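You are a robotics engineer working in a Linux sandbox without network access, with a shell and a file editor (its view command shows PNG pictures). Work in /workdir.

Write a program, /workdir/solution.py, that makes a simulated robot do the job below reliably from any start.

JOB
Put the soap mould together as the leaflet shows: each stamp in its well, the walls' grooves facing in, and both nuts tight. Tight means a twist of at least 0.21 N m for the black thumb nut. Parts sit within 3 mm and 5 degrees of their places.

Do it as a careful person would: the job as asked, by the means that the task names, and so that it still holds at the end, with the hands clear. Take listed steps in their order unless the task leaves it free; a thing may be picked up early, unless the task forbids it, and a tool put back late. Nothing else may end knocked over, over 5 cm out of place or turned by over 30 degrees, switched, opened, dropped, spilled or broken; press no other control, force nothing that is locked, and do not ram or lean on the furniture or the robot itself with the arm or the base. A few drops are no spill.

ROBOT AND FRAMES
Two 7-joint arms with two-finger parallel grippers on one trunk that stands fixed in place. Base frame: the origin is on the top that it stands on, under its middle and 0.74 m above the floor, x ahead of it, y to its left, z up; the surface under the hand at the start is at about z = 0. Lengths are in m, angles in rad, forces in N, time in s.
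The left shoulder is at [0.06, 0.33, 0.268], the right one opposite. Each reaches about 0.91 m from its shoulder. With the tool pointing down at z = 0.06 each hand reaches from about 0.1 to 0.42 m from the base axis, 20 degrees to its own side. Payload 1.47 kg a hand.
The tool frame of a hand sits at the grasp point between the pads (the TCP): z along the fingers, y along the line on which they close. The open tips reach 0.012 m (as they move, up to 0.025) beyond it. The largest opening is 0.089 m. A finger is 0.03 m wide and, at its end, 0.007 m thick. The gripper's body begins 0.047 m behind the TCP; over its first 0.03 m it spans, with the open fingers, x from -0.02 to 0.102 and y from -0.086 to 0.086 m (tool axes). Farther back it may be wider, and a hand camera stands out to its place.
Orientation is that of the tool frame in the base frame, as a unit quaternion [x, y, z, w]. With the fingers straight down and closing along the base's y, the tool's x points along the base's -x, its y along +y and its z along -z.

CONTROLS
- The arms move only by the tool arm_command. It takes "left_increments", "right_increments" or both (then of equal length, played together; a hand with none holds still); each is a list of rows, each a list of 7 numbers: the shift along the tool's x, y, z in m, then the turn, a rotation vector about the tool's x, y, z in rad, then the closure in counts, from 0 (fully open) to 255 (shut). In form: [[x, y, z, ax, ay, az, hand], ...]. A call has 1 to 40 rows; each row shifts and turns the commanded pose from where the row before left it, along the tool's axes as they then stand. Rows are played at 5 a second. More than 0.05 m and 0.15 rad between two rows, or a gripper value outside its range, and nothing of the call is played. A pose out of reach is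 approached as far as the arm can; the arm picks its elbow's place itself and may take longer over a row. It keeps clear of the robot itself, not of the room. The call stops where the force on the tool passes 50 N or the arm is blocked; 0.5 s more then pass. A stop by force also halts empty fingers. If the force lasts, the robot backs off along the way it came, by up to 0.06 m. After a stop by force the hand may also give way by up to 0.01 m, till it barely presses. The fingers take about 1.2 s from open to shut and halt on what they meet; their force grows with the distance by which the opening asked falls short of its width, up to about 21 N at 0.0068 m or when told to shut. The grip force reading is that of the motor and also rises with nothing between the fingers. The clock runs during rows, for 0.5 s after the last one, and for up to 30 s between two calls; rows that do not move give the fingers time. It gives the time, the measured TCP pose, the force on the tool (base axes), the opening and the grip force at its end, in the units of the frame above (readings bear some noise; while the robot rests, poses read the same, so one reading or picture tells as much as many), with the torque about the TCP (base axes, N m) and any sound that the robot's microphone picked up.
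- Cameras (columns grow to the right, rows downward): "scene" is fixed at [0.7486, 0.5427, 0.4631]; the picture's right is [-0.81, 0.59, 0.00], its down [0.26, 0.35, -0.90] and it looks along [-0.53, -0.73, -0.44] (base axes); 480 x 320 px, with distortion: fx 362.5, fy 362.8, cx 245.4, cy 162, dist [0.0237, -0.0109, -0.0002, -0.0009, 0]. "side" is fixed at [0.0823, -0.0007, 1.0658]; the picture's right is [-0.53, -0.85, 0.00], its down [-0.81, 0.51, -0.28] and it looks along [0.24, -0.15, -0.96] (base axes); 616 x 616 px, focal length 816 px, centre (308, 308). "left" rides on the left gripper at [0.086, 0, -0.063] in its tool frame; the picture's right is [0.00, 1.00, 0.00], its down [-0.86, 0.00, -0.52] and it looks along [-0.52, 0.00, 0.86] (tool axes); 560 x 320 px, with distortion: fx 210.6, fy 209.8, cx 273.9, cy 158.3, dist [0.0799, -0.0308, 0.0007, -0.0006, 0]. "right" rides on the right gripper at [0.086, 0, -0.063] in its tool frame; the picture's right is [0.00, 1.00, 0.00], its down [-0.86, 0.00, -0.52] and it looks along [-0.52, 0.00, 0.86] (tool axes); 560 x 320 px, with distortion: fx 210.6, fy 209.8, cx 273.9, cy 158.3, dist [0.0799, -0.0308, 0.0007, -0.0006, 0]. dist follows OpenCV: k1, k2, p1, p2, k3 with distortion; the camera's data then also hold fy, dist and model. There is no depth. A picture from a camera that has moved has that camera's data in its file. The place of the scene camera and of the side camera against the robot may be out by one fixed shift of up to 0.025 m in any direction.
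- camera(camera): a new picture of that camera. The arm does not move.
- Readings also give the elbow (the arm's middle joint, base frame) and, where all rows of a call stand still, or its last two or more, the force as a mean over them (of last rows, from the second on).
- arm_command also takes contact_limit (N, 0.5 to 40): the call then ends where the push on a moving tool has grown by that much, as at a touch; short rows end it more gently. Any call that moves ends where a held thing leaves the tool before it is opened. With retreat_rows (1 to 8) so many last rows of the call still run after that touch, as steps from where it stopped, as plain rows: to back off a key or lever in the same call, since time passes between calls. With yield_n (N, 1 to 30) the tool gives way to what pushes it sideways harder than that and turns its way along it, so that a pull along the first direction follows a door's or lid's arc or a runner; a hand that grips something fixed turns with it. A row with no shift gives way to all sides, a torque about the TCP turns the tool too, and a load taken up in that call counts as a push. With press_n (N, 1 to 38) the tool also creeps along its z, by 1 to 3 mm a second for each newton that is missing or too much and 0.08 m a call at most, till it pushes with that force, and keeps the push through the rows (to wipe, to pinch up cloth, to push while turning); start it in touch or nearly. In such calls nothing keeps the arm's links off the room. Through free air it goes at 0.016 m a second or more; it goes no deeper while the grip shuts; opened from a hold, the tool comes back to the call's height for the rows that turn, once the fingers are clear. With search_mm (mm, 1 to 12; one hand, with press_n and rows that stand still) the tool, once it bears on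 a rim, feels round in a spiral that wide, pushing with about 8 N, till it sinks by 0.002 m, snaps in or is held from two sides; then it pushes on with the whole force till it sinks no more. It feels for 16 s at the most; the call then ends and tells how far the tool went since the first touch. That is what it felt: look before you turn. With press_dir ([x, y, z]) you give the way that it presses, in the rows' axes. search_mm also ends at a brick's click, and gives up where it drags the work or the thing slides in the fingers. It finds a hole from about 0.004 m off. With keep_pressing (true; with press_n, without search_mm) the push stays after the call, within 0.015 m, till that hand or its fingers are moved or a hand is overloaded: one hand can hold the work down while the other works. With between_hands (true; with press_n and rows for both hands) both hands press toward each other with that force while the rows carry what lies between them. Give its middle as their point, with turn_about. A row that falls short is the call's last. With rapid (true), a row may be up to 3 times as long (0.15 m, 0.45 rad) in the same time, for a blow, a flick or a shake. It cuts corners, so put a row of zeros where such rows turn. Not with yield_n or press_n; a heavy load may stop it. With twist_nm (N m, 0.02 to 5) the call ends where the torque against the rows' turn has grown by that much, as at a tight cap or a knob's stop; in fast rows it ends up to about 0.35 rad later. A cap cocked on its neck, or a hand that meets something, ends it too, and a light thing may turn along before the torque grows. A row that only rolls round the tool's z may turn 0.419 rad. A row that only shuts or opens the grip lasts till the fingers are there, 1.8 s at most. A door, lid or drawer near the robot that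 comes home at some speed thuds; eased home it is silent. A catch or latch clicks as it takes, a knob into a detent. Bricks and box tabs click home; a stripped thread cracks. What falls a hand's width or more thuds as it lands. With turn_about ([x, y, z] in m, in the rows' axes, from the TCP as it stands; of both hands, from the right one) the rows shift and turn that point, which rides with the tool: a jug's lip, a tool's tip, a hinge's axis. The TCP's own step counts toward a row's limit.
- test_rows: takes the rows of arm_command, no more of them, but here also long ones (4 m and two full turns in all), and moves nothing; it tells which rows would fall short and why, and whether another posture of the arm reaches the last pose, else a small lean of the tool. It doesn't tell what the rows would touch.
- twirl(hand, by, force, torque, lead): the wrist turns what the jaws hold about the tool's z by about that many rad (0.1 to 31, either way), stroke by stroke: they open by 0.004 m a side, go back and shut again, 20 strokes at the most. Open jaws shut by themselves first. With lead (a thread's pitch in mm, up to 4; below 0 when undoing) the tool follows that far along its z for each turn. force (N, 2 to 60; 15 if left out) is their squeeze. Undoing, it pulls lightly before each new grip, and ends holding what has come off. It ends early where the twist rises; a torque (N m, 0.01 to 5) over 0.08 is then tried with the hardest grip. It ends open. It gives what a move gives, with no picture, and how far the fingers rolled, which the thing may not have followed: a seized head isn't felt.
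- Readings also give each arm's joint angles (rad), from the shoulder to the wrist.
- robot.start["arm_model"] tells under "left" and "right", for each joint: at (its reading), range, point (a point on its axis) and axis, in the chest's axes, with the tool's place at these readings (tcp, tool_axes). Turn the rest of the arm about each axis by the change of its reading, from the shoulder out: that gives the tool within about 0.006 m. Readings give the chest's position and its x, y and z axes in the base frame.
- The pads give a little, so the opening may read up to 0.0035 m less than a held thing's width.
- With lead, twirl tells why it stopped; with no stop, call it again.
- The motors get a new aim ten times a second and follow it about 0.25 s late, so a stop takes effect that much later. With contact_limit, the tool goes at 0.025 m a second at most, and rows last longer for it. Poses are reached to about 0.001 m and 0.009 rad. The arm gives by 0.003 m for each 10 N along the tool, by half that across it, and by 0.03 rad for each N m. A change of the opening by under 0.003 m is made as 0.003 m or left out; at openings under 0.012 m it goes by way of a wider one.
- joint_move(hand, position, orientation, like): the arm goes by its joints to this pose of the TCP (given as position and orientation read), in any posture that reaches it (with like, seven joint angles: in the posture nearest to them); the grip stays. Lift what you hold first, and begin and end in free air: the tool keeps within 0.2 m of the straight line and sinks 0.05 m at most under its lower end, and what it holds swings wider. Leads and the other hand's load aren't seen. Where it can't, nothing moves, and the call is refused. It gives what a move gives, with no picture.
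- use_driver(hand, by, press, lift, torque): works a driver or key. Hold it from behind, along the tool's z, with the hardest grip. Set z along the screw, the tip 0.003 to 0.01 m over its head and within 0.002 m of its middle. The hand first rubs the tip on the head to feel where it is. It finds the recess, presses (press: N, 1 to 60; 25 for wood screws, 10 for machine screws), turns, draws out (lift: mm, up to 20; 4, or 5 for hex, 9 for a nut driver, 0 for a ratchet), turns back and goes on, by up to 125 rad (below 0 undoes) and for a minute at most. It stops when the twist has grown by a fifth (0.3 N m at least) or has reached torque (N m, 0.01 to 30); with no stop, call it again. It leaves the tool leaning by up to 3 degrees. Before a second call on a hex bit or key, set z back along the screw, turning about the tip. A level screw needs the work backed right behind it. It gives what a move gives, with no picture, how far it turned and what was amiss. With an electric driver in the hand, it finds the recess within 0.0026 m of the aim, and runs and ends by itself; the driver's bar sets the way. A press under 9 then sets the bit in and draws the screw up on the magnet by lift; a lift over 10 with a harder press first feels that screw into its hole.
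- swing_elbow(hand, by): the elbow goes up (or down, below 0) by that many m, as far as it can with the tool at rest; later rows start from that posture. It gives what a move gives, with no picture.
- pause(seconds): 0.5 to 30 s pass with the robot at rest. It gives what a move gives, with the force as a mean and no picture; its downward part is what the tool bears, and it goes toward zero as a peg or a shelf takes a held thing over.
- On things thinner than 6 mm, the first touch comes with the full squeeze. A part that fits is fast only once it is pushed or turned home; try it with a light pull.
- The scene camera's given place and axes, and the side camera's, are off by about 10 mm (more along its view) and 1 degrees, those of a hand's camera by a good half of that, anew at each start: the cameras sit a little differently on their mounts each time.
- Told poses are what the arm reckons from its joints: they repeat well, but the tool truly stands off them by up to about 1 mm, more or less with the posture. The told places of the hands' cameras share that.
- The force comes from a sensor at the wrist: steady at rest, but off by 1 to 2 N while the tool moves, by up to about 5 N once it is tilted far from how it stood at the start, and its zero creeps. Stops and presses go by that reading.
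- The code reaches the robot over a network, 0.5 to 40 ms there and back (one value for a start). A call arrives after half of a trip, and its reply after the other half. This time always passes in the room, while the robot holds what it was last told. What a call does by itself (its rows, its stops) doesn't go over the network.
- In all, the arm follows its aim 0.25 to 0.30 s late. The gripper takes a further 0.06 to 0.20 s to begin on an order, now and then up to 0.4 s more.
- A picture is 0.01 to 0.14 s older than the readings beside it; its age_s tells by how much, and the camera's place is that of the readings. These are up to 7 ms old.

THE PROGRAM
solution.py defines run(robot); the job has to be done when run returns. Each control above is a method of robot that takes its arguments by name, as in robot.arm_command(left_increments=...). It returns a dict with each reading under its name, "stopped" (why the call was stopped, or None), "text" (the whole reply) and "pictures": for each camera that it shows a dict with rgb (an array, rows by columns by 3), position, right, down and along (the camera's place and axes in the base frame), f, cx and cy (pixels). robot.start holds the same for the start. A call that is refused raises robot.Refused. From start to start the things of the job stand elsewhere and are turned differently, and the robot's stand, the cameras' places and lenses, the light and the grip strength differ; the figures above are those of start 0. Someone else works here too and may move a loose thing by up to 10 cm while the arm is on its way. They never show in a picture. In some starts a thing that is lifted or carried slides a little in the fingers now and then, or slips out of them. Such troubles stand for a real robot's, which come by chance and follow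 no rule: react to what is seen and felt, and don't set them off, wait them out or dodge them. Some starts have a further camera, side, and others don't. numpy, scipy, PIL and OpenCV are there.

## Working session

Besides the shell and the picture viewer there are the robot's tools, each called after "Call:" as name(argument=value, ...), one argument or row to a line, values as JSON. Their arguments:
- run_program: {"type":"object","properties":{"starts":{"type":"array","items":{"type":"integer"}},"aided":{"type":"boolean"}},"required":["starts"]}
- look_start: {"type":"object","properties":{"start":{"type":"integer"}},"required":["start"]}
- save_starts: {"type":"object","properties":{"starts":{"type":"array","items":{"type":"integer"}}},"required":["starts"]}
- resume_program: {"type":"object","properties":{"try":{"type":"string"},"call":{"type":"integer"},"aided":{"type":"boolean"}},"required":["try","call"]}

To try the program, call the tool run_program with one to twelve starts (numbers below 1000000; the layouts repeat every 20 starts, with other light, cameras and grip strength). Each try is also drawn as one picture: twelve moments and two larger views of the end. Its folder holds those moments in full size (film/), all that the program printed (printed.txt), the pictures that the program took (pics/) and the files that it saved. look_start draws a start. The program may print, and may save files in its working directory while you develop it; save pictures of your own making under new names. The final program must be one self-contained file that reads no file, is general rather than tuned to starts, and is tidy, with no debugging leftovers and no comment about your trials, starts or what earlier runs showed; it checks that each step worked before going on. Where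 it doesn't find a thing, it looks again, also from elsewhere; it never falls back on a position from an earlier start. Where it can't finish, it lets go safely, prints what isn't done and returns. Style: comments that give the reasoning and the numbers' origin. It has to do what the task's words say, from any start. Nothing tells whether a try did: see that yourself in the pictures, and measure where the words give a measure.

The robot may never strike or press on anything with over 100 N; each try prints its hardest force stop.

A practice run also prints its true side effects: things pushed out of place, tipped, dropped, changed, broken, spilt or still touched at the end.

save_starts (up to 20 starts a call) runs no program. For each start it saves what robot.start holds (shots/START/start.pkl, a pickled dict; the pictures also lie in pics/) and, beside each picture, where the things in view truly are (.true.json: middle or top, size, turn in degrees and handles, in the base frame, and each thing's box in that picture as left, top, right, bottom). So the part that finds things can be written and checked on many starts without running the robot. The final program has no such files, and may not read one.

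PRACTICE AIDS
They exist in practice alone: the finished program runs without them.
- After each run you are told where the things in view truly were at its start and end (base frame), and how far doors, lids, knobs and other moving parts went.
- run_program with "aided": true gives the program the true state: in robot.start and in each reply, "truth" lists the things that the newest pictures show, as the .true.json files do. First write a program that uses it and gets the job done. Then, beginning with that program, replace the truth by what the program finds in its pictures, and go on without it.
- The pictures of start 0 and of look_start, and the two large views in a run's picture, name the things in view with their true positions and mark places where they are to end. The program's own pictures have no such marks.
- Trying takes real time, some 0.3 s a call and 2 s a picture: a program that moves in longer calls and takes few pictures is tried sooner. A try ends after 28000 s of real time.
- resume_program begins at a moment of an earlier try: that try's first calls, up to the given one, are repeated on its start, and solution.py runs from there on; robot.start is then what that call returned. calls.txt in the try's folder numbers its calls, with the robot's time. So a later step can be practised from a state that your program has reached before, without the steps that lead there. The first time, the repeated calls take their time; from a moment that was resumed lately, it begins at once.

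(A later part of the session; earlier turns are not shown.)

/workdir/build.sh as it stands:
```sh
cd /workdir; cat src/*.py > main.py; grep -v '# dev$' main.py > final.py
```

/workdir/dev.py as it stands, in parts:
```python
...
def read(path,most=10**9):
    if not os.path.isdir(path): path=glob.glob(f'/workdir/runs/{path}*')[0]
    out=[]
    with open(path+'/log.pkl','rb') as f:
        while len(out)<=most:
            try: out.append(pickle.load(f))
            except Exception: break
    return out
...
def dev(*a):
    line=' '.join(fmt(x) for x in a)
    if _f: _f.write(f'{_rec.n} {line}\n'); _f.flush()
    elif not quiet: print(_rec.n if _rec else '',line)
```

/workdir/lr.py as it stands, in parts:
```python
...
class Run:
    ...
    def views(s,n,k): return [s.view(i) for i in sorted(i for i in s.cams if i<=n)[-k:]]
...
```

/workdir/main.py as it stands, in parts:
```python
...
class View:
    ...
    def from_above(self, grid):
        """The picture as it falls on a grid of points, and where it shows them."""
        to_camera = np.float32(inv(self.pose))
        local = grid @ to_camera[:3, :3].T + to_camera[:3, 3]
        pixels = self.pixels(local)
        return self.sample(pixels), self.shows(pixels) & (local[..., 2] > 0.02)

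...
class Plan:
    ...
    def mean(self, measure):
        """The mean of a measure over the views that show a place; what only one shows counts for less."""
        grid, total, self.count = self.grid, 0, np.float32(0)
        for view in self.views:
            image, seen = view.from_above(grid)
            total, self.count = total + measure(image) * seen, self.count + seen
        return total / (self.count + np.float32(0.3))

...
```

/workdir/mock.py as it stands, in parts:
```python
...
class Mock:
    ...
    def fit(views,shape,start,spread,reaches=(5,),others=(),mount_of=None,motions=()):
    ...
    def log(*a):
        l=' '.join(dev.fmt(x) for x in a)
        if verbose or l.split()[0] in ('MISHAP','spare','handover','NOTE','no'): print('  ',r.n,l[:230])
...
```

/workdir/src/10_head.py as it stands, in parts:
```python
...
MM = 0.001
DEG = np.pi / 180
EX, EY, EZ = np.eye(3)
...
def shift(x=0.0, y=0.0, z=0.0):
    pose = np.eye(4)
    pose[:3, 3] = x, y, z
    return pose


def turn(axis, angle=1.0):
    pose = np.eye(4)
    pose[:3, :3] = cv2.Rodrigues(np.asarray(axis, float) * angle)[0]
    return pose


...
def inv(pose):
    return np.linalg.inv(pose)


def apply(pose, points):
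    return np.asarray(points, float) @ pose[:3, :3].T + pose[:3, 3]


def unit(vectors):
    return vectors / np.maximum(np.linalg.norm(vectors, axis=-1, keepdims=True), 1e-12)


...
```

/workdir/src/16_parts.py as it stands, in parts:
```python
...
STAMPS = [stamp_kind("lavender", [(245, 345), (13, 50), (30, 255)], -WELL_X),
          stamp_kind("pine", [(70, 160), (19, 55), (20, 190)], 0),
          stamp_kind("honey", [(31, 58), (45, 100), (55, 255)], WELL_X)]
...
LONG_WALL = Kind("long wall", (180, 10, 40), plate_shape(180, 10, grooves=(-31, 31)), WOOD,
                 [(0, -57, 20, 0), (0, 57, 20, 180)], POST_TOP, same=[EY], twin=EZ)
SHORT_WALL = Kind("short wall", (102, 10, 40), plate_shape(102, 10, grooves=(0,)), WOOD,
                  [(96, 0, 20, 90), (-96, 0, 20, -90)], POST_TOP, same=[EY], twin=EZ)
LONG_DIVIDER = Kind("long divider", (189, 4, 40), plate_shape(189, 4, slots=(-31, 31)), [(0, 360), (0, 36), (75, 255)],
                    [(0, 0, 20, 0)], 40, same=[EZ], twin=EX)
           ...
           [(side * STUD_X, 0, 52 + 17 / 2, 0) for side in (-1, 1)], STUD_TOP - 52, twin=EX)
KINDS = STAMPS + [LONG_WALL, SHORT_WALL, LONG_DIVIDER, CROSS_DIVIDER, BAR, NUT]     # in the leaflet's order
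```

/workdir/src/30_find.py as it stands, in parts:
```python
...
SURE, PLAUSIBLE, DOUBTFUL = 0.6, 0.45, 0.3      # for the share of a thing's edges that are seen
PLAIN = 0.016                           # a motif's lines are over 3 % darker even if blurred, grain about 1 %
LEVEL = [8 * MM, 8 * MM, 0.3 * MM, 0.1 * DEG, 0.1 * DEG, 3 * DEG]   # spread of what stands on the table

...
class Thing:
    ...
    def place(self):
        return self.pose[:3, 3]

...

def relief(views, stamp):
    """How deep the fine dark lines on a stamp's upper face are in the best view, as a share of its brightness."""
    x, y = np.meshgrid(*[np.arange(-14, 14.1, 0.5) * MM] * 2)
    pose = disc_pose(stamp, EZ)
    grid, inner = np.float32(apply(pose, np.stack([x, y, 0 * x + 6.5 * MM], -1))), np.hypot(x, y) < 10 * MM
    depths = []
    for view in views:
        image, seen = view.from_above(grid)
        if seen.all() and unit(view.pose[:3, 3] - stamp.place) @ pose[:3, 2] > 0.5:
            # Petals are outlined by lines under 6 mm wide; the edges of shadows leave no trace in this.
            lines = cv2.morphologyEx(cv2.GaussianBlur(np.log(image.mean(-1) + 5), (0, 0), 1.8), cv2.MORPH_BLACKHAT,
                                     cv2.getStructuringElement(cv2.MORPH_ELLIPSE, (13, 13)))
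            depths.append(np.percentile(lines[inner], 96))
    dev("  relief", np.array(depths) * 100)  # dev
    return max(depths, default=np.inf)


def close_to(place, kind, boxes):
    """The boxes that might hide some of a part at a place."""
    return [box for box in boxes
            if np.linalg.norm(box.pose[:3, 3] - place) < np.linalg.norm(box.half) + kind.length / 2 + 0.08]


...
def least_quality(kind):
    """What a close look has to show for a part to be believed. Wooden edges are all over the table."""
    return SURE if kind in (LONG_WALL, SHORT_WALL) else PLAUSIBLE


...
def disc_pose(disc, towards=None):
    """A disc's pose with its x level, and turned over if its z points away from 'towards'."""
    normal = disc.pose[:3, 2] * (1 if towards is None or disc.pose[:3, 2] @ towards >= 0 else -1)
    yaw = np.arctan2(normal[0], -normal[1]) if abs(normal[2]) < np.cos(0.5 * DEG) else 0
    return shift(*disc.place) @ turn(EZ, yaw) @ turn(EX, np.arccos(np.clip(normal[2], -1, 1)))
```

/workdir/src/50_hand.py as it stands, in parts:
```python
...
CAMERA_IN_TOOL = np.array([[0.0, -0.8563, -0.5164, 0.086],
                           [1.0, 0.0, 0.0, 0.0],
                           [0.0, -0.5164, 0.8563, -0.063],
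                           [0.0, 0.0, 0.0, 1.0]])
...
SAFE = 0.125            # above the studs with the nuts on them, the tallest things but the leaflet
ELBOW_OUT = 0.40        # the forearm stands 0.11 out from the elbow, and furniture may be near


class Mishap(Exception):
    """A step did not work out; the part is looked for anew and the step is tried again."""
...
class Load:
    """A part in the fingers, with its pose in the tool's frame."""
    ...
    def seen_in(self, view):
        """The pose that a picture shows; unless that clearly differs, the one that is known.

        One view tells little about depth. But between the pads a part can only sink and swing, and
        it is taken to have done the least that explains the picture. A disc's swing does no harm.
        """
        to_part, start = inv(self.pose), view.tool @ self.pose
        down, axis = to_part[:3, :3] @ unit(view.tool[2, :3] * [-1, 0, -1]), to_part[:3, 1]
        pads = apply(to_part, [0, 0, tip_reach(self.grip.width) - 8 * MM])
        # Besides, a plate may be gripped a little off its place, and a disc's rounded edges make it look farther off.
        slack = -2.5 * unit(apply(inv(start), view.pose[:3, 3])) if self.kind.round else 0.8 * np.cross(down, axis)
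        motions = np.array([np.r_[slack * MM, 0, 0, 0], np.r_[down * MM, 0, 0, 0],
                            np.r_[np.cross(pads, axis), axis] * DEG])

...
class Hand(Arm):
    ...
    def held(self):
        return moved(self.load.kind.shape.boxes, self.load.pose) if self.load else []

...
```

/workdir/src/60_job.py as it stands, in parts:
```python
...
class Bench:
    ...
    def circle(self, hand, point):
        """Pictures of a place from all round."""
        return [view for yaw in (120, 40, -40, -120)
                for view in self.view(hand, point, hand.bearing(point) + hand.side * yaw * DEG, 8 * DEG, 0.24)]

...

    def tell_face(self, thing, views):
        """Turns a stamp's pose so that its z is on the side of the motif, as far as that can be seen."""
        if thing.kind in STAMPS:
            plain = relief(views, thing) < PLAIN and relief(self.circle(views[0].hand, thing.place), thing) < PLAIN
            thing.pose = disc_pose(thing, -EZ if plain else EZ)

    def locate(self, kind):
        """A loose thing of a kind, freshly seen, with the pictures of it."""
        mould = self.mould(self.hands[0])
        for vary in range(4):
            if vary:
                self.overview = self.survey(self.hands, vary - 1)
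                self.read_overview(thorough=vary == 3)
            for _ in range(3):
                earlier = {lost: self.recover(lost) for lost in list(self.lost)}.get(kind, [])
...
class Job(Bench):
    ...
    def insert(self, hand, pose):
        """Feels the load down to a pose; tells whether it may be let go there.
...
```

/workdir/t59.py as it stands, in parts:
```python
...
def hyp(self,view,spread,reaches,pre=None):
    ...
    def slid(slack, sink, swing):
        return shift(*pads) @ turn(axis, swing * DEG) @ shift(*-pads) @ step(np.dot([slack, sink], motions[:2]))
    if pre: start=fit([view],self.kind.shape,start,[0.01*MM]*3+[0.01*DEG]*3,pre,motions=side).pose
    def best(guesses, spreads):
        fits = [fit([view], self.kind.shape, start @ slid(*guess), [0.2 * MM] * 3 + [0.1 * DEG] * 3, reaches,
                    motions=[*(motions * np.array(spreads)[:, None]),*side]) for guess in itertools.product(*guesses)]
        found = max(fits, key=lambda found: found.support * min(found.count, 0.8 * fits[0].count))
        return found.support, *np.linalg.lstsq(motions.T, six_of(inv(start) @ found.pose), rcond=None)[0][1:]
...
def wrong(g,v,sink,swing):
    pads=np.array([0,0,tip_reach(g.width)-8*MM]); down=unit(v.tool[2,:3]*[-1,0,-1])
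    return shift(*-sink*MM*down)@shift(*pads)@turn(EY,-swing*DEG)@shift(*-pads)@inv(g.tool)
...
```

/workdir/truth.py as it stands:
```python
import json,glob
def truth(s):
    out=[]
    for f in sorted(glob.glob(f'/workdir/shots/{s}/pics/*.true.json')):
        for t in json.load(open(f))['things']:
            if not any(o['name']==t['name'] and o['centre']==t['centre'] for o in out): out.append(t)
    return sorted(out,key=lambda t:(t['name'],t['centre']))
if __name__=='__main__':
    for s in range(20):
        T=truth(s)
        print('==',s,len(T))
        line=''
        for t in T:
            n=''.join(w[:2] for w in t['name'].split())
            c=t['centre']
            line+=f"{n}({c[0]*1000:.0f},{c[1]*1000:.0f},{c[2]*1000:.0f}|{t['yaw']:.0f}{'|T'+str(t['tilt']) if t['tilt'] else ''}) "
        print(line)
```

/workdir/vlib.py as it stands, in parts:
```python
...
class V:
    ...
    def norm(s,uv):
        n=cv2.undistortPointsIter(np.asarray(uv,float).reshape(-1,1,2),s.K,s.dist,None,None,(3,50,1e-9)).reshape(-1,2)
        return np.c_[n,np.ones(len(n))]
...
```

```bash
cd /workdir && cat ed.py && cat > /tmp/edit.py <<'E'
import sys; sys.path.insert(0,'/workdir')
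def sub(f,a,b):
    s=open(f).read(); assert s.count(a)==1,(f,a,s.count(a)); open(f,'w').write(s.replace(a,b))
def between(f,a,b,new):
    s=open(f).read(); i=s.index(a); j=s.index(b,i); open(f,'w').write(s[:i]+new+s[j:])
F='src/30_find.py'
sub(F,"""PLAIN = 0.016                           # a motif's lines are over 3 % darker even if blurred, grain about 1 %
""","""PLAIN = 0.25        # two views of a motif correlate by 0.3 to 0.9, those of a plain face by up to 0.15
""")
between(F,"def relief(","def close_to(",'''def motif(views, stamp):
    """How well the fine dark lines on a stamp's upper face correlate in the two views that agree best.
    In one view, grain or the hand's shadow may look like such lines, but they do not stay in place."""
    x, y = np.meshgrid(*[np.arange(-17, 17.1, 0.5) * MM] * 2)
    pose = disc_pose(stamp, EZ)
    grid, inner = np.float32(apply(pose, np.stack([x, y, 0 * x + 6.5 * MM], -1))), np.hypot(x, y) < 12 * MM
    patterns = []
    for view in views:
        image, seen = view.from_above(grid)
        if seen[inner].all() and unit(view.pose[:3, 3] - stamp.place) @ pose[:3, 2] > 0.5:
            # Petals are outlined by lines under 4 mm wide; the edges of shadows leave no trace in this.
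            lines = cv2.morphologyEx(cv2.GaussianBlur(np.log(image.mean(-1) + 5), (0, 0), 1.4), cv2.MORPH_BLACKHAT,
                                     cv2.getStructuringElement(cv2.MORPH_ELLIPSE, (9, 9)))[inner]
            # A pattern fainter than one grey level in 400 counts for less.
            patterns.append((lines - lines.mean()) / np.hypot(lines.std(), 1 / 400))
    dev("  motif", len(patterns), np.sort([np.mean(a * b) for a, b in itertools.combinations(patterns, 2)])[-4:] * 100)  # dev
    return max((np.mean(first * second) for first, second in itertools.combinations(patterns, 2)), default=0)


''')
sub(F,"kind in (LONG_WALL, SHORT_WALL)","kind in WALLS")
sub('src/16_parts.py',"""KINDS = STAMPS + [LONG_WALL, SHORT_WALL, LONG_DIVIDER,""","""WALLS = [LONG_WALL, SHORT_WALL]
KINDS = STAMPS + WALLS + [LONG_DIVIDER,""")
F='src/60_job.py'
between(F,"    def tell_face(","    def locate(",'''    def tell_face(self, thing, views):
        """Turns a stamp's pose so that its z is on the side of the motif. One that leans steeply shows
        its face to too few views; it is told once it lies flat."""
        if thing.kind in STAMPS:
            plain = (thing.tilt < 35 * DEG and motif(views, thing) < PLAIN
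                     and motif(views + self.circle(views[0].hand, thing.place), thing) < PLAIN)
            thing.pose = disc_pose(thing, -EZ if plain else EZ)

''')
F='src/50_hand.py'
sub(F,"""        it is taken to have done the least that explains the picture. A disc's swing does no harm.
""","""        it is taken to have done the least that explains the picture. Only a wall shows its swing
        clearly; another part that has swung too far for its seat is put down and taken anew.
""")
sub(F,"""        def best(guesses, spreads):
            fits = [fit([view], self.kind.shape, start @ slid(*guess), [0.2 * MM] * 3 + [0.1 * DEG] * 3, (4, 3, 2, 1.5),
""","""        def best(guesses, spreads):
            fits = [fit([view], self.kind.shape, start @ slid(*guess), HELD, (4, 3, 2, 1.5),
""")
sub(F,"""ELBOW_OUT = 0.40        # the forearm stands 0.11 out from the elbow, and furniture may be near
""","""ELBOW_OUT = 0.40        # the forearm stands 0.11 out from the elbow, and furniture may be near
# The spread of a part between the pads. Across them it is what the calibration leaves of the camera's error.
HELD = [0.2 * MM, 0.6 * MM, 0.2 * MM, 0.1 * DEG, 0.1 * DEG, 0.5 * DEG]
""")
E
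python /tmp/edit.py && sh build.sh && grep -n "relief" mock.py src/* ; export OMP_NUM_THREADS=1 OPENBLAS_NUM_THREADS=1
cat > t61.py <<'E'
from t59 import *
D=held(); rng=np.random.default_rng(int(sys.argv[1])); res={}
for run,kind,g,vs,sw in D:
    v=vs[int(sys.argv[1])%2]; m=v.hand.mount
    if abs(sw)>2: v=vs[0]
    for case in ('asis','err','swing','sink'):
        if case=='swing' and kind not in WALLS: continue
        e=shift(y=rng.normal()*0.4*MM)@turn(EZ,rng.normal()*0.3*DEG) if case=='err' else np.eye(4)
        v.hand.mount=inv(CAMERA_IN_TOOL)@e@CAMERA_IN_TOOL@m
        sink,swing=(0,rng.choice([-1,1])*rng.uniform(5,10)) if case=='swing' else (rng.uniform(3,6),0) if case=='sink' else (0,0)
        d=ps(g.tool@Load(kind,g,wrong(g,v,sink,swing)).seen_in(v)); bad=np.linalg.norm(d[:3])>2.5 or np.linalg.norm(d[3:])>2.5
        res.setdefault((case,kind.name),[]).append(bad)
        if bad and case in('asis','err'): print(run,kind.name,case,d)
    v.hand.mount=m
print({k:f'{sum(v)}/{len(v)}' for k,v in sorted(res.items())})
E
(timeout 500 python t61.py 2 > /tmp/f1.txt 2>&1 & timeout 500 python t61.py 3 > /tmp/f2.txt 2>&1; wait); cat /tmp/f1.txt /tmp/f2.txt | sed "s/[(),']//g"
```

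```text
def sub(path, old, new):
    path='/workdir/src/'+path; s=open(path).read()
    assert s.count(old)==1, (path, old[:60], s.count(old))
    open(path,'w').write(s.replace(old,new))
def between(path, a, b, new):
    path='/workdir/src/'+path; s=open(path).read(); assert s.count(a)==1,(a,s.count(a)); i=s.index(a); j=s.index(b,i) if b else len(s)
    open(path,'w').write(s[:i]+new+s[j:])
mock.py:122:    main.find_fixture=lambda views,shape,h: moved(shape.boxes,M.fix[shape]); main.relief=lambda views,t: 0.05*(min(M.bodies,key=lambda b:np.linalg.norm(b.pose[:3,3]-t.place)).pose[2,2]>-0.5)
256 long divider asis [ 0.55  0.    2.04  0.   -3.96  0.  ]
258 cross divider asis [-0.01  0.   -9.86  0.    0.    0.  ]
{asis clamp bar: 0/10 asis cross divider: 1/19 asis long divider: 1/13 asis long wall: 0/23 asis short wall: 0/20 err clamp bar: 0/10 err cross divider: 0/19 err long divider: 0/13 err long wall: 0/23 err short wall: 0/20 sink clamp bar: 1/10 sink cross divider: 14/19 sink long divider: 8/13 sink long wall: 1/23 sink short wall: 2/20 swing long wall: 3/23 swing short wall: 0/20}
244 long divider err [-1.21 -0.    2.18  0.    8.88  0.  ]
256 long divider asis [ 0.57  0.    2.19 -0.   -4.2   0.  ]
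256 long divider err [ 0.57  0.    2.15  0.   -4.23  0.  ]
258 cross divider asis [-0.03  0.   -7.29  0.    0.    0.  ]
{asis clamp bar: 0/10 asis cross divider: 1/19 asis long divider: 1/13 asis long wall: 0/23 asis short wall: 0/20 err clamp bar: 0/10 err cross divider: 0/19 err long divider: 2/13 err long wall: 0/23 err short wall: 0/20 sink clamp bar: 0/10 sink cross divider: 19/19 sink long divider: 8/13 sink long wall: 1/23 sink short wall: 5/20 swing long wall: 3/23 swing short wall: 0/20}
```

```bash
cd /workdir && ls && cat src/50_hand.py
```

```text
__pycache__
a.txt
an.py
b.txt
ba0.py
ba1.py
build.sh
cal0_left.npy
calsets.pkl
col.pkl
col.py
col2.py
dev.py
ds.py
e1.py
ed.py
endfilm.py
endpics.py
exp1.py
exp2.json
exp2.py
fa.py
faces.py
faces2.py
fb.py
fc.py
fd.py
fe.py
final.py
final_022.py
final_028.py
final_030.py
geo.py
geo0.pkl
he.py
held.py
lg.py
lib0.py
lr.py
m2.py
main.py
main_before.py
mock.py
mont.py
mot.py
mot2.py
mount0.pkl
off.py
orth0.py
orth1.py
pics
prof.py
pv.py
rl.py
runs
sh.py
sheet.py
shots
solution.py
src
src_019
src_020
src_021
src_022
src_024
src_028
src_030
st.py
start0
survey_exp.py
sv.py
syn.py
t1.py
t10.py
t11.py
t12.py
t13.py
t14.py
t15.py
t16.py
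t17.py
t18.py
t19.py
t2.py
t20.py
t21.py
t22.py
t23.py
t24.py
t25.py
t26.py
t27.py
t28.py
t29.py
t3.py
t30.py
t31.py
t32.py
t4.py
t40.py
t41.py
t42.py
t43.py
t44.py
t45.py
t46.py
t47.py
t5.py
t50.py
t51.py
t52.py
t53.py
t54.py
t55.py
t56.py
t57.py
t58.py
t59.py
t6.py
t60.py
t61.py
t7.py
t8.py
t9.py
tri.py
truth.py
v
vlib.py


# --------------------------------------------------------------------------------------
# Moving a hand
# --------------------------------------------------------------------------------------

CAMERA_IN_TOOL = np.array([[0.0, -0.8563, -0.5164, 0.086],
                           [1.0, 0.0, 0.0, 0.0],
                           [0.0, -0.5164, 0.8563, -0.063],
                           [0.0, 0.0, 0.0, 1.0]])
COUNTS = [255, 225, 200, 150, 100, 50, 0]                       # closure against opening, as read
OPENINGS = [0.0, 0.0101, 0.0187, 0.0367, 0.0538, 0.0722, 0.0889]
WIDE = OPENINGS[-1]
SAFE = 0.125            # above the studs with the nuts on them, the tallest things but the leaflet
ELBOW_OUT = 0.40        # the forearm stands 0.11 out from the elbow, and furniture may be near
# The spread of a part between the pads. Across them it is what the calibration leaves of the camera's error.
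HELD = [0.2 * MM, 0.6 * MM, 0.2 * MM, 0.1 * DEG, 0.1 * DEG, 0.5 * DEG]


class Mishap(Exception):
    """A step did not work out; the part is looked for anew and the step is tried again."""


class Impasse(Exception):
    """The job cannot go on."""


class Blocked(Mishap):
    """A hand did not get to a pose."""


class Slip(Mishap):
    def __init__(self, kind, pose):
        super().__init__(f"the {kind.name} slipped out of the fingers")
        self.kind, self.pose = kind, pose


class Load:
    """A part in the fingers, with its pose in the tool's frame."""

    def __init__(self, kind, grip, pose):
        self.kind, self.grip, self.pose = kind, grip, pose

    def follow(self, view):
        """Corrects the pose if a picture shows that the part has slid; tells whether it has."""
        before, self.pose = self.pose, self.seen_in(view)
        return self.pose is not before

    def seen_in(self, view):
        """The pose that a picture shows; unless that clearly differs, the one that is known.

        One view tells little about depth. But between the pads a part can only sink and swing, and
        it is taken to have done the least that explains the picture. Only a wall shows its swing
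        clearly; another part that has swung too far for its seat is put down and taken anew.
        """
        to_part, start = inv(self.pose), view.tool @ self.pose
        down, axis = to_part[:3, :3] @ unit(view.tool[2, :3] * [-1, 0, -1]), to_part[:3, 1]
        pads = apply(to_part, [0, 0, tip_reach(self.grip.width) - 8 * MM])
        # Besides, a plate may be gripped a little off its place, and a disc's rounded edges make it look farther off.
        slack = -2.5 * unit(apply(inv(start), view.pose[:3, 3])) if self.kind.round else 0.8 * np.cross(down, axis)
        motions = np.array([np.r_[slack * MM, 0, 0, 0], np.r_[down * MM, 0, 0, 0],
                            np.r_[np.cross(pads, axis), axis] * DEG])

        def slid(slack, sink, swing):
            return shift(*pads) @ turn(axis, swing * DEG) @ shift(*-pads) @ step(np.dot([slack, sink], motions[:2]))

        def best(guesses, spreads):
            fits = [fit([view], self.kind.shape, start @ slid(*guess), HELD, (4, 3, 2, 1.5),
                        motions=motions * np.array(spreads)[:, None]) for guess in itertools.product(*guesses)]
            found = max(fits, key=lambda found: found.support * min(found.count, 0.8 * fits[0].count))
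            return found.support, *np.linalg.lstsq(motions.T, six_of(inv(start) @ found.pose), rcond=None)[0][1:]

        still = best([(0, 1, -1), [0], [0]], [1, 0, 0])
        sunk = best([(0, 1, -1), (2, 4, 6, 8) + (-2, -4) * (self.kind is NUT), [0]], [1, 1.5, 0])
        swung = still if self.kind.round else best([[0], (1, -2, 4, 7), (3, -3, 6, -6, 9, -9, 12, -12)], [1, 1.5, 2])
        dev("  in hand", np.array(still), np.array(sunk), np.array(swung))  # dev
        if swung[0] > max(still[0], sunk[0]) + 0.12 and abs(swung[2]) > 2.5:
            return self.pose @ slid(0, *swung[1:])
        # For a nut a small difference matters, and the touch on its stud will tell what to make of it.
        if self.kind is NUT:
            differs = sunk[0] > max(still[0] - 0.03, PLAUSIBLE)
        else:
            differs = sunk[0] > still[0] + 0.1 and sunk[1] > 2
        return self.pose @ slid(0, sunk[1], 0) if differs else self.pose


def raised(pose, height):
    return shift(z=height) @ pose


def way_out(tool):
    """The steepest way out from between the pads."""
    return unit(EZ - tool[2, 1] * tool[:3, 1])


def line(begin, end, pace=0.03, spin=0.12):
    """The poses of the rows that lead straight from one pose to another."""
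    way, roll = end[:3, 3] - begin[:3, 3], six_of(inv(begin) @ end)[3:]
    count = int(np.ceil(max(np.linalg.norm(way) / pace, np.linalg.norm(roll) / spin, 1) - 1e-6))
    return [shift(*(t * way)) @ begin @ turn(roll, t) for t in np.arange(1, count + 1) / count]


def looking(at, yaw, lean, distance):
    """The tool pose that has a point in the middle of its picture. A lean raises the camera's side."""
    pose = pointing_down([0, 0, 0], yaw) @ turn(EY, lean)
    camera = pose @ CAMERA_IN_TOOL
    return shift(*(np.asarray(at) - distance * camera[:3, 2] - camera[:3, 3])) @ pose


class Arm:
    """The joints of one arm. Left to itself, the arm swings its elbow out as the tool turns and
    does not mind the room, so long ways are gone by the joints, in postures chosen here."""

    def __init__(self, start, name):
        model = start["arm_model"][name]
        self.at, self.range, self.axes = (np.array(model[key], float) for key in ("at", "range", "axis"))
        self.points = np.array(model["point"]) + start["chest position"]
        self.tool = shift(*np.add(model["tcp"], start["chest position"]))
        self.tool[:3, :3] = Rotation.from_matrix(np.transpose(model["tool_axes"])).as_matrix()
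        self.shoulder = self.points[0]
        self.side = np.sign(self.shoulder[1])
        # Elbow and wrist keep off their stops and off the straight line, so that rows can go on from there.
        self.range += [0.12, -0.12]
        self.range[3], self.range[5, 0] = (0.25, 3.12), 0.12

    def bearing(self, point):
        return np.arctan2(*(point[:2] - self.shoulder[:2])[::-1])

    def radius(self, point):
        return np.linalg.norm(point[:2] - self.shoulder[:2])

    def outside(self, point, radius):
        """The point, moved away from the shoulder's axis if it is nearer than that."""
        return point + (point - self.shoulder) * [1, 1, 0] * max(0, radius / self.radius(point) - 1)

    def links(self, joints):
        """The joints' points and axes and the tool's pose at these angles."""
        motion, points, axes = np.eye(4), [], []
        for point, axis, angle in zip(self.points, self.axes, joints - self.at):
            points.append(motion[:3, :3] @ point + motion[:3, 3])
            axes.append(motion[:3, :3] @ axis)
            joint = turn(axis, angle)
            joint[:3, 3] = point - joint[:3, :3] @ point
            motion = motion @ joint
        return np.array(points), np.array(axes), motion @ self.tool

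    def solve(self, pose, joints):
        """Newton steps to a pose with the third joint held; gives the angles or None."""
        joints, free = np.array(joints, float), [0, 1, 3, 4, 5, 6]
        for _ in range(25):
            points, axes, tool = self.links(joints)
            error = np.r_[pose[:3, 3] - tool[:3, 3], cv2.Rodrigues(pose[:3, :3] @ tool[:3, :3].T)[0].ravel()]
            if abs(error).max() < 1e-3:
                joints = wrap(joints)
                return joints if ((self.range[:, 0] < joints) & (joints < self.range[:, 1])).all() else None
            rates = np.c_[np.cross(axes, tool[:3, 3] - points), axes][free]
            change = np.linalg.solve(rates @ rates.T + 1e-4 * np.eye(6), rates @ error)
            joints[free] += change / max(1, abs(change).max() / 0.6)
        return None

    def elbow_out(self, joints):
        return self.side * self.links(joints)[0][3, 1]

    def wrist_turn(self, pose):
        """About the last joint's angle: the way out from the shoulder against the camera's side."""
        sideways = pose[:3, 0] + np.cross(EZ, pose[:3, 1])
        return wrap(self.bearing(pose[:3, 3]) - np.arctan2(sideways[1], sideways[0]))

    def posture(self, pose, like=None):
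        """The angles for a pose, with the elbow as in 'like' or as upright as may be; else None."""
        wrist = pose[:3, 3] - 0.2 * pose[:3, 2]
        # The robot refuses to take a hand this near to the other arm's shoulder.
        if min(self.radius(point * [1, -1, 1]) for point in (wrist, pose[:3, 3])) < 0.225:
            return None
        bearing = self.bearing(wrist)
        guesses = [[bearing, -0.2, swivel, 2.0, 0, 1.3, self.wrist_turn(pose)]
                   for swivel in (0, 0.35, -0.35, 0.7, -0.7, 1.05, -1.05)]
        for guess in guesses if like is None else [like] + guesses:
            joints = self.solve(pose, guess)
            # Inwards the camera's pole stands between the arms.
            if joints is not None and 0.16 < self.elbow_out(joints) < ELBOW_OUT:
                return joints
        return None

    def route(self, begin, end, boxes, obstacles, splits=3):
        """Postures that lead from one to another, going straight in the joints, or None."""
        way = [begin + t * (end - begin) for t in np.linspace(0, 1, 13)]
        tools = [self.links(joints)[2] for joints in way]
        swept = [moved(boxes, tool) for tool in tools]
        # Nowhere on the way may things be much worse than they are at its ends.
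        margins = np.array([(lowest(some) - SAFE + 0.01, clearance(some, obstacles) - 0.015,
                             ELBOW_OUT + 0.015 - self.elbow_out(joints)) for some, joints in zip(swept, way)])
        if (margins >= np.minimum(0, np.minimum(margins[0], margins[-1]) - 2 * MM)).all():
            return [end]
        for lift in (0.03, 0.09) if splits else ():
            middle = tools[6].copy()
            middle[:3, 3] = self.outside((tools[0][:3, 3] + tools[-1][:3, 3]) / 2, 0.27) + lift * EZ
            between = self.posture(middle)
            first = between is not None and self.route(begin, between, boxes, obstacles, splits - 1)
            second = first and self.route(between, end, boxes, obstacles, splits - 1)
            if second:
                return first + second
        return None


class Hand(Arm):
    """An arm at work. Rows count from the commanded pose, so that is tracked as 'aim'."""

    def __init__(self, robot, name):
        super().__init__(robot.start, name)
        self.robot, self.name = robot, name
        self.closure = 0
        self.mount = np.eye(4)      # where the camera truly sits, against where it is told to
        self.load = None
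        self.note(robot.start)
        self.aim = self.pose.copy()

    def note(self, reply):
        self.reply = reply
        self.pose = shift(*reply[self.name + "_position"])
        self.pose[:3, :3] = Rotation.from_quat(reply[self.name + "_orientation"]).as_matrix()
        self.joints = np.array(reply[self.name + "_joint angles"])
        self.opening = reply[self.name + "_opening"]
        self.force = np.array(reply.get(self.name + "_mean force", reply[self.name + "_ft_force"]))
        self.torque = np.array(reply[self.name + "_wrist_torque"])  # dev
        return reply

    def check_load(self):
        if self.load and self.opening < 0.4 * self.load.grip.width:
            load, self.load = self.load, None
            raise Slip(load.kind, self.pose @ load.pose)

    def held(self):
        return moved(self.load.kind.shape.boxes, self.load.pose) if self.load else []

    def boxes(self):
        return gripper_boxes(self.opening) + self.held()

    def over(self, tool):
        """The pose above this one at which the hand and its load are at a safe height."""
        return raised(tool, max(0, SAFE - lowest(moved(self.boxes(), tool))))

    def rows(self, poses):
        steps = [[*map(float, six_of(inv(a) @ b)), self.closure] for a, b in zip([self.aim] + poses, poses)]
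        return {self.name + "_increments": steps}

    def play(self, poses, **options):
        """Runs through the poses; tells whether it got to the end."""
        poses = [pose for begin, end in zip([self.aim] + poses, poses) for pose in line(begin, end)]
        for first in range(0, len(poses), 40):
            part = poses[first:first + 40]
            reply = self.note(self.robot.arm_command(**self.rows(part), **options))
            done = not reply["stopped"] and "hand out of reach" not in reply["text"]
            if "row's line" in (reply["stopped"] or ""):
                passed = [self.aim] + [pose for begin, end in zip([self.aim] + part, part)
                                       for pose in line(begin, end, 0.2 * MM)]
                self.aim = min(passed, key=lambda pose: np.linalg.norm(pose[:3, 3] - self.pose[:3, 3]))
            else:
                self.aim = part[-1] if done else self.pose.copy()
            self.check_load()
            if not done:
                return False
        return True

    def move(self, target, pace=0.03, settle=0, **options):
        """Goes straight. The arm needs two rows at rest to settle for a picture."""
        return self.play(line(self.aim, target, pace) + [target] * settle, **options)

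    def reaches(self, target):
        return "every row is in reach" in self.robot.test_rows(**self.rows(line(self.aim, target)))["text"]

    def rise(self):
        if lowest(moved(self.boxes(), self.aim)) < SAFE - 5 * MM:
            self.move(self.over(self.aim))

    def travel(self, target, obstacles, like=None):
        """Goes to a pose by way of a safe height."""
        self.rise()
        end = self.posture(target, like)
        route = end is not None and self.route(self.joints, end, self.boxes(), obstacles)
        if not route:
            raise Blocked(f"the {self.name} hand has no way to {target[:3, 3].round(2)}")
        for joints in route:
            pose = target if joints is end else self.links(joints)[2]
            try:
                reply = self.note(self.robot.joint_move(
                    hand=self.name, position=pose[:3, 3].tolist(), like=joints.tolist(),
                    orientation=Rotation.from_matrix(pose[:3, :3]).as_quat().tolist()))
            except self.robot.Refused as refusal:
                raise Blocked(f"the {self.name} hand may not go to {pose[:3, 3].round(2)}: {refusal}")
            self.aim = self.pose.copy() if reply["stopped"] else pose
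            self.check_load()
            if reply["stopped"]:
                raise Blocked(f"the {self.name} hand was stopped: {reply['stopped']}")

    def open_to(self, width):
        self.load = None
        self.closure = int(round(np.interp(width, OPENINGS, COUNTS)))
        self.play([self.aim])

    def twirl(self, **options):
        reply = self.note(self.robot.twirl(hand=self.name, **options))
        self.aim, self.closure = self.pose.copy(), int(np.interp(self.opening, OPENINGS, COUNTS))
        return reply

    def look(self):
        return View(self.robot.camera(camera=self.name)["pictures"][self.name], self)
```

```bash
cd /workdir; cat build.sh; sed -n 110,130p mock.py; wc -l src/*
```

```text
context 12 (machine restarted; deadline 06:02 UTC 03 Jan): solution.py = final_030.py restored
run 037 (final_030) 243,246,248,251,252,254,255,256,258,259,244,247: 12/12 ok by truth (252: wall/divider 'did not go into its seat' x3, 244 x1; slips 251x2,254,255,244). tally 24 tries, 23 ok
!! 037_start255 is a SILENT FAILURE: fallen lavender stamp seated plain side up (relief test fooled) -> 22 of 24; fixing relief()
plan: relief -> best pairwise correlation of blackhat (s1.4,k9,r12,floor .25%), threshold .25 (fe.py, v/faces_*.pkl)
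cd /workdir; cat src/*.py > main.py; grep -v '# dev$' main.py > final.py
def patch(M):
    def fit(views,shape,start,spread,reaches=(5,),others=(),mount_of=None,motions=()):
        if not views: return Fit(start,0,0)
        if shape is BASE: cands=[M.B,M.B@turn(EZ,np.pi)]
        else: cands=[b.pose@al for b in M.bodies if b.kind.shape is shape for al in b.kind.alike if np.linalg.norm((b.pose-start)[:3,3])<0.02 ]
        best=min(cands,key=lambda p:distance(p,start),default=None)
        if best is not None and any(k.round and k.shape is shape for k in KINDS):
            if shape is NUT.shape and best[:3,2]@start[:3,2]<0: return Fit(start,0.3,60)
            n=best[:3,2]*np.sign(best[:3,2]@start[:3,2]); p=start.copy(); p[:3,3]=best[:3,3]
            p[:3,:3]=Rotation.align_vectors([n],[start[:3,2]])[0].as_matrix()@start[:3,:3]; best=p
        if best is None or distance(best,start)>0.012: return Fit(start,0.1,60)
        return Fit(best,0.8,60)
    main.find_fixture=lambda views,shape,h: moved(shape.boxes,M.fix[shape]); main.relief=lambda views,t: 0.05*(min(M.bodies,key=lambda b:np.linalg.norm(b.pose[:3,3]-t.place)).pose[2,2]>-0.5)
    main.fit=fit; main.colour_share=lambda views,kind,pose,others=(): float(any(b.kind is kind and np.linalg.norm((b.pose-pose)[:3,3])<0.01 for b in M.bodies))
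    main.find_base=lambda views,area=None: Fit(M.B,0.8,200); main.calibrate=lambda h,v,b: Fit(M.B,0.8,200); main.find_leaflet=lambda v: M.L
    def find(self,kind,count,others):
        a=np.ravel(self.area)
        return [Thing(kind,b.pose.copy(),0.8) for b in M.bodies if b.kind is kind and not b.held and a[0]<b.pose[0,3]<a[1] and a[2]<b.pose[1,3]<a[3]
                and clearance(moved(kind.shape.boxes,b.pose),others)>-0.003][:count]
    Search.find=find
def play(n,prepare=None,verbose=False):
    79 src/10_head.py
   206 src/15_shapes.py
   128 src/16_parts.py
   214 src/20_view.py
   373 src/30_find.py
   307 src/50_hand.py
   191 src/55_grips.py
   737 src/60_job.py
  2235 total
```

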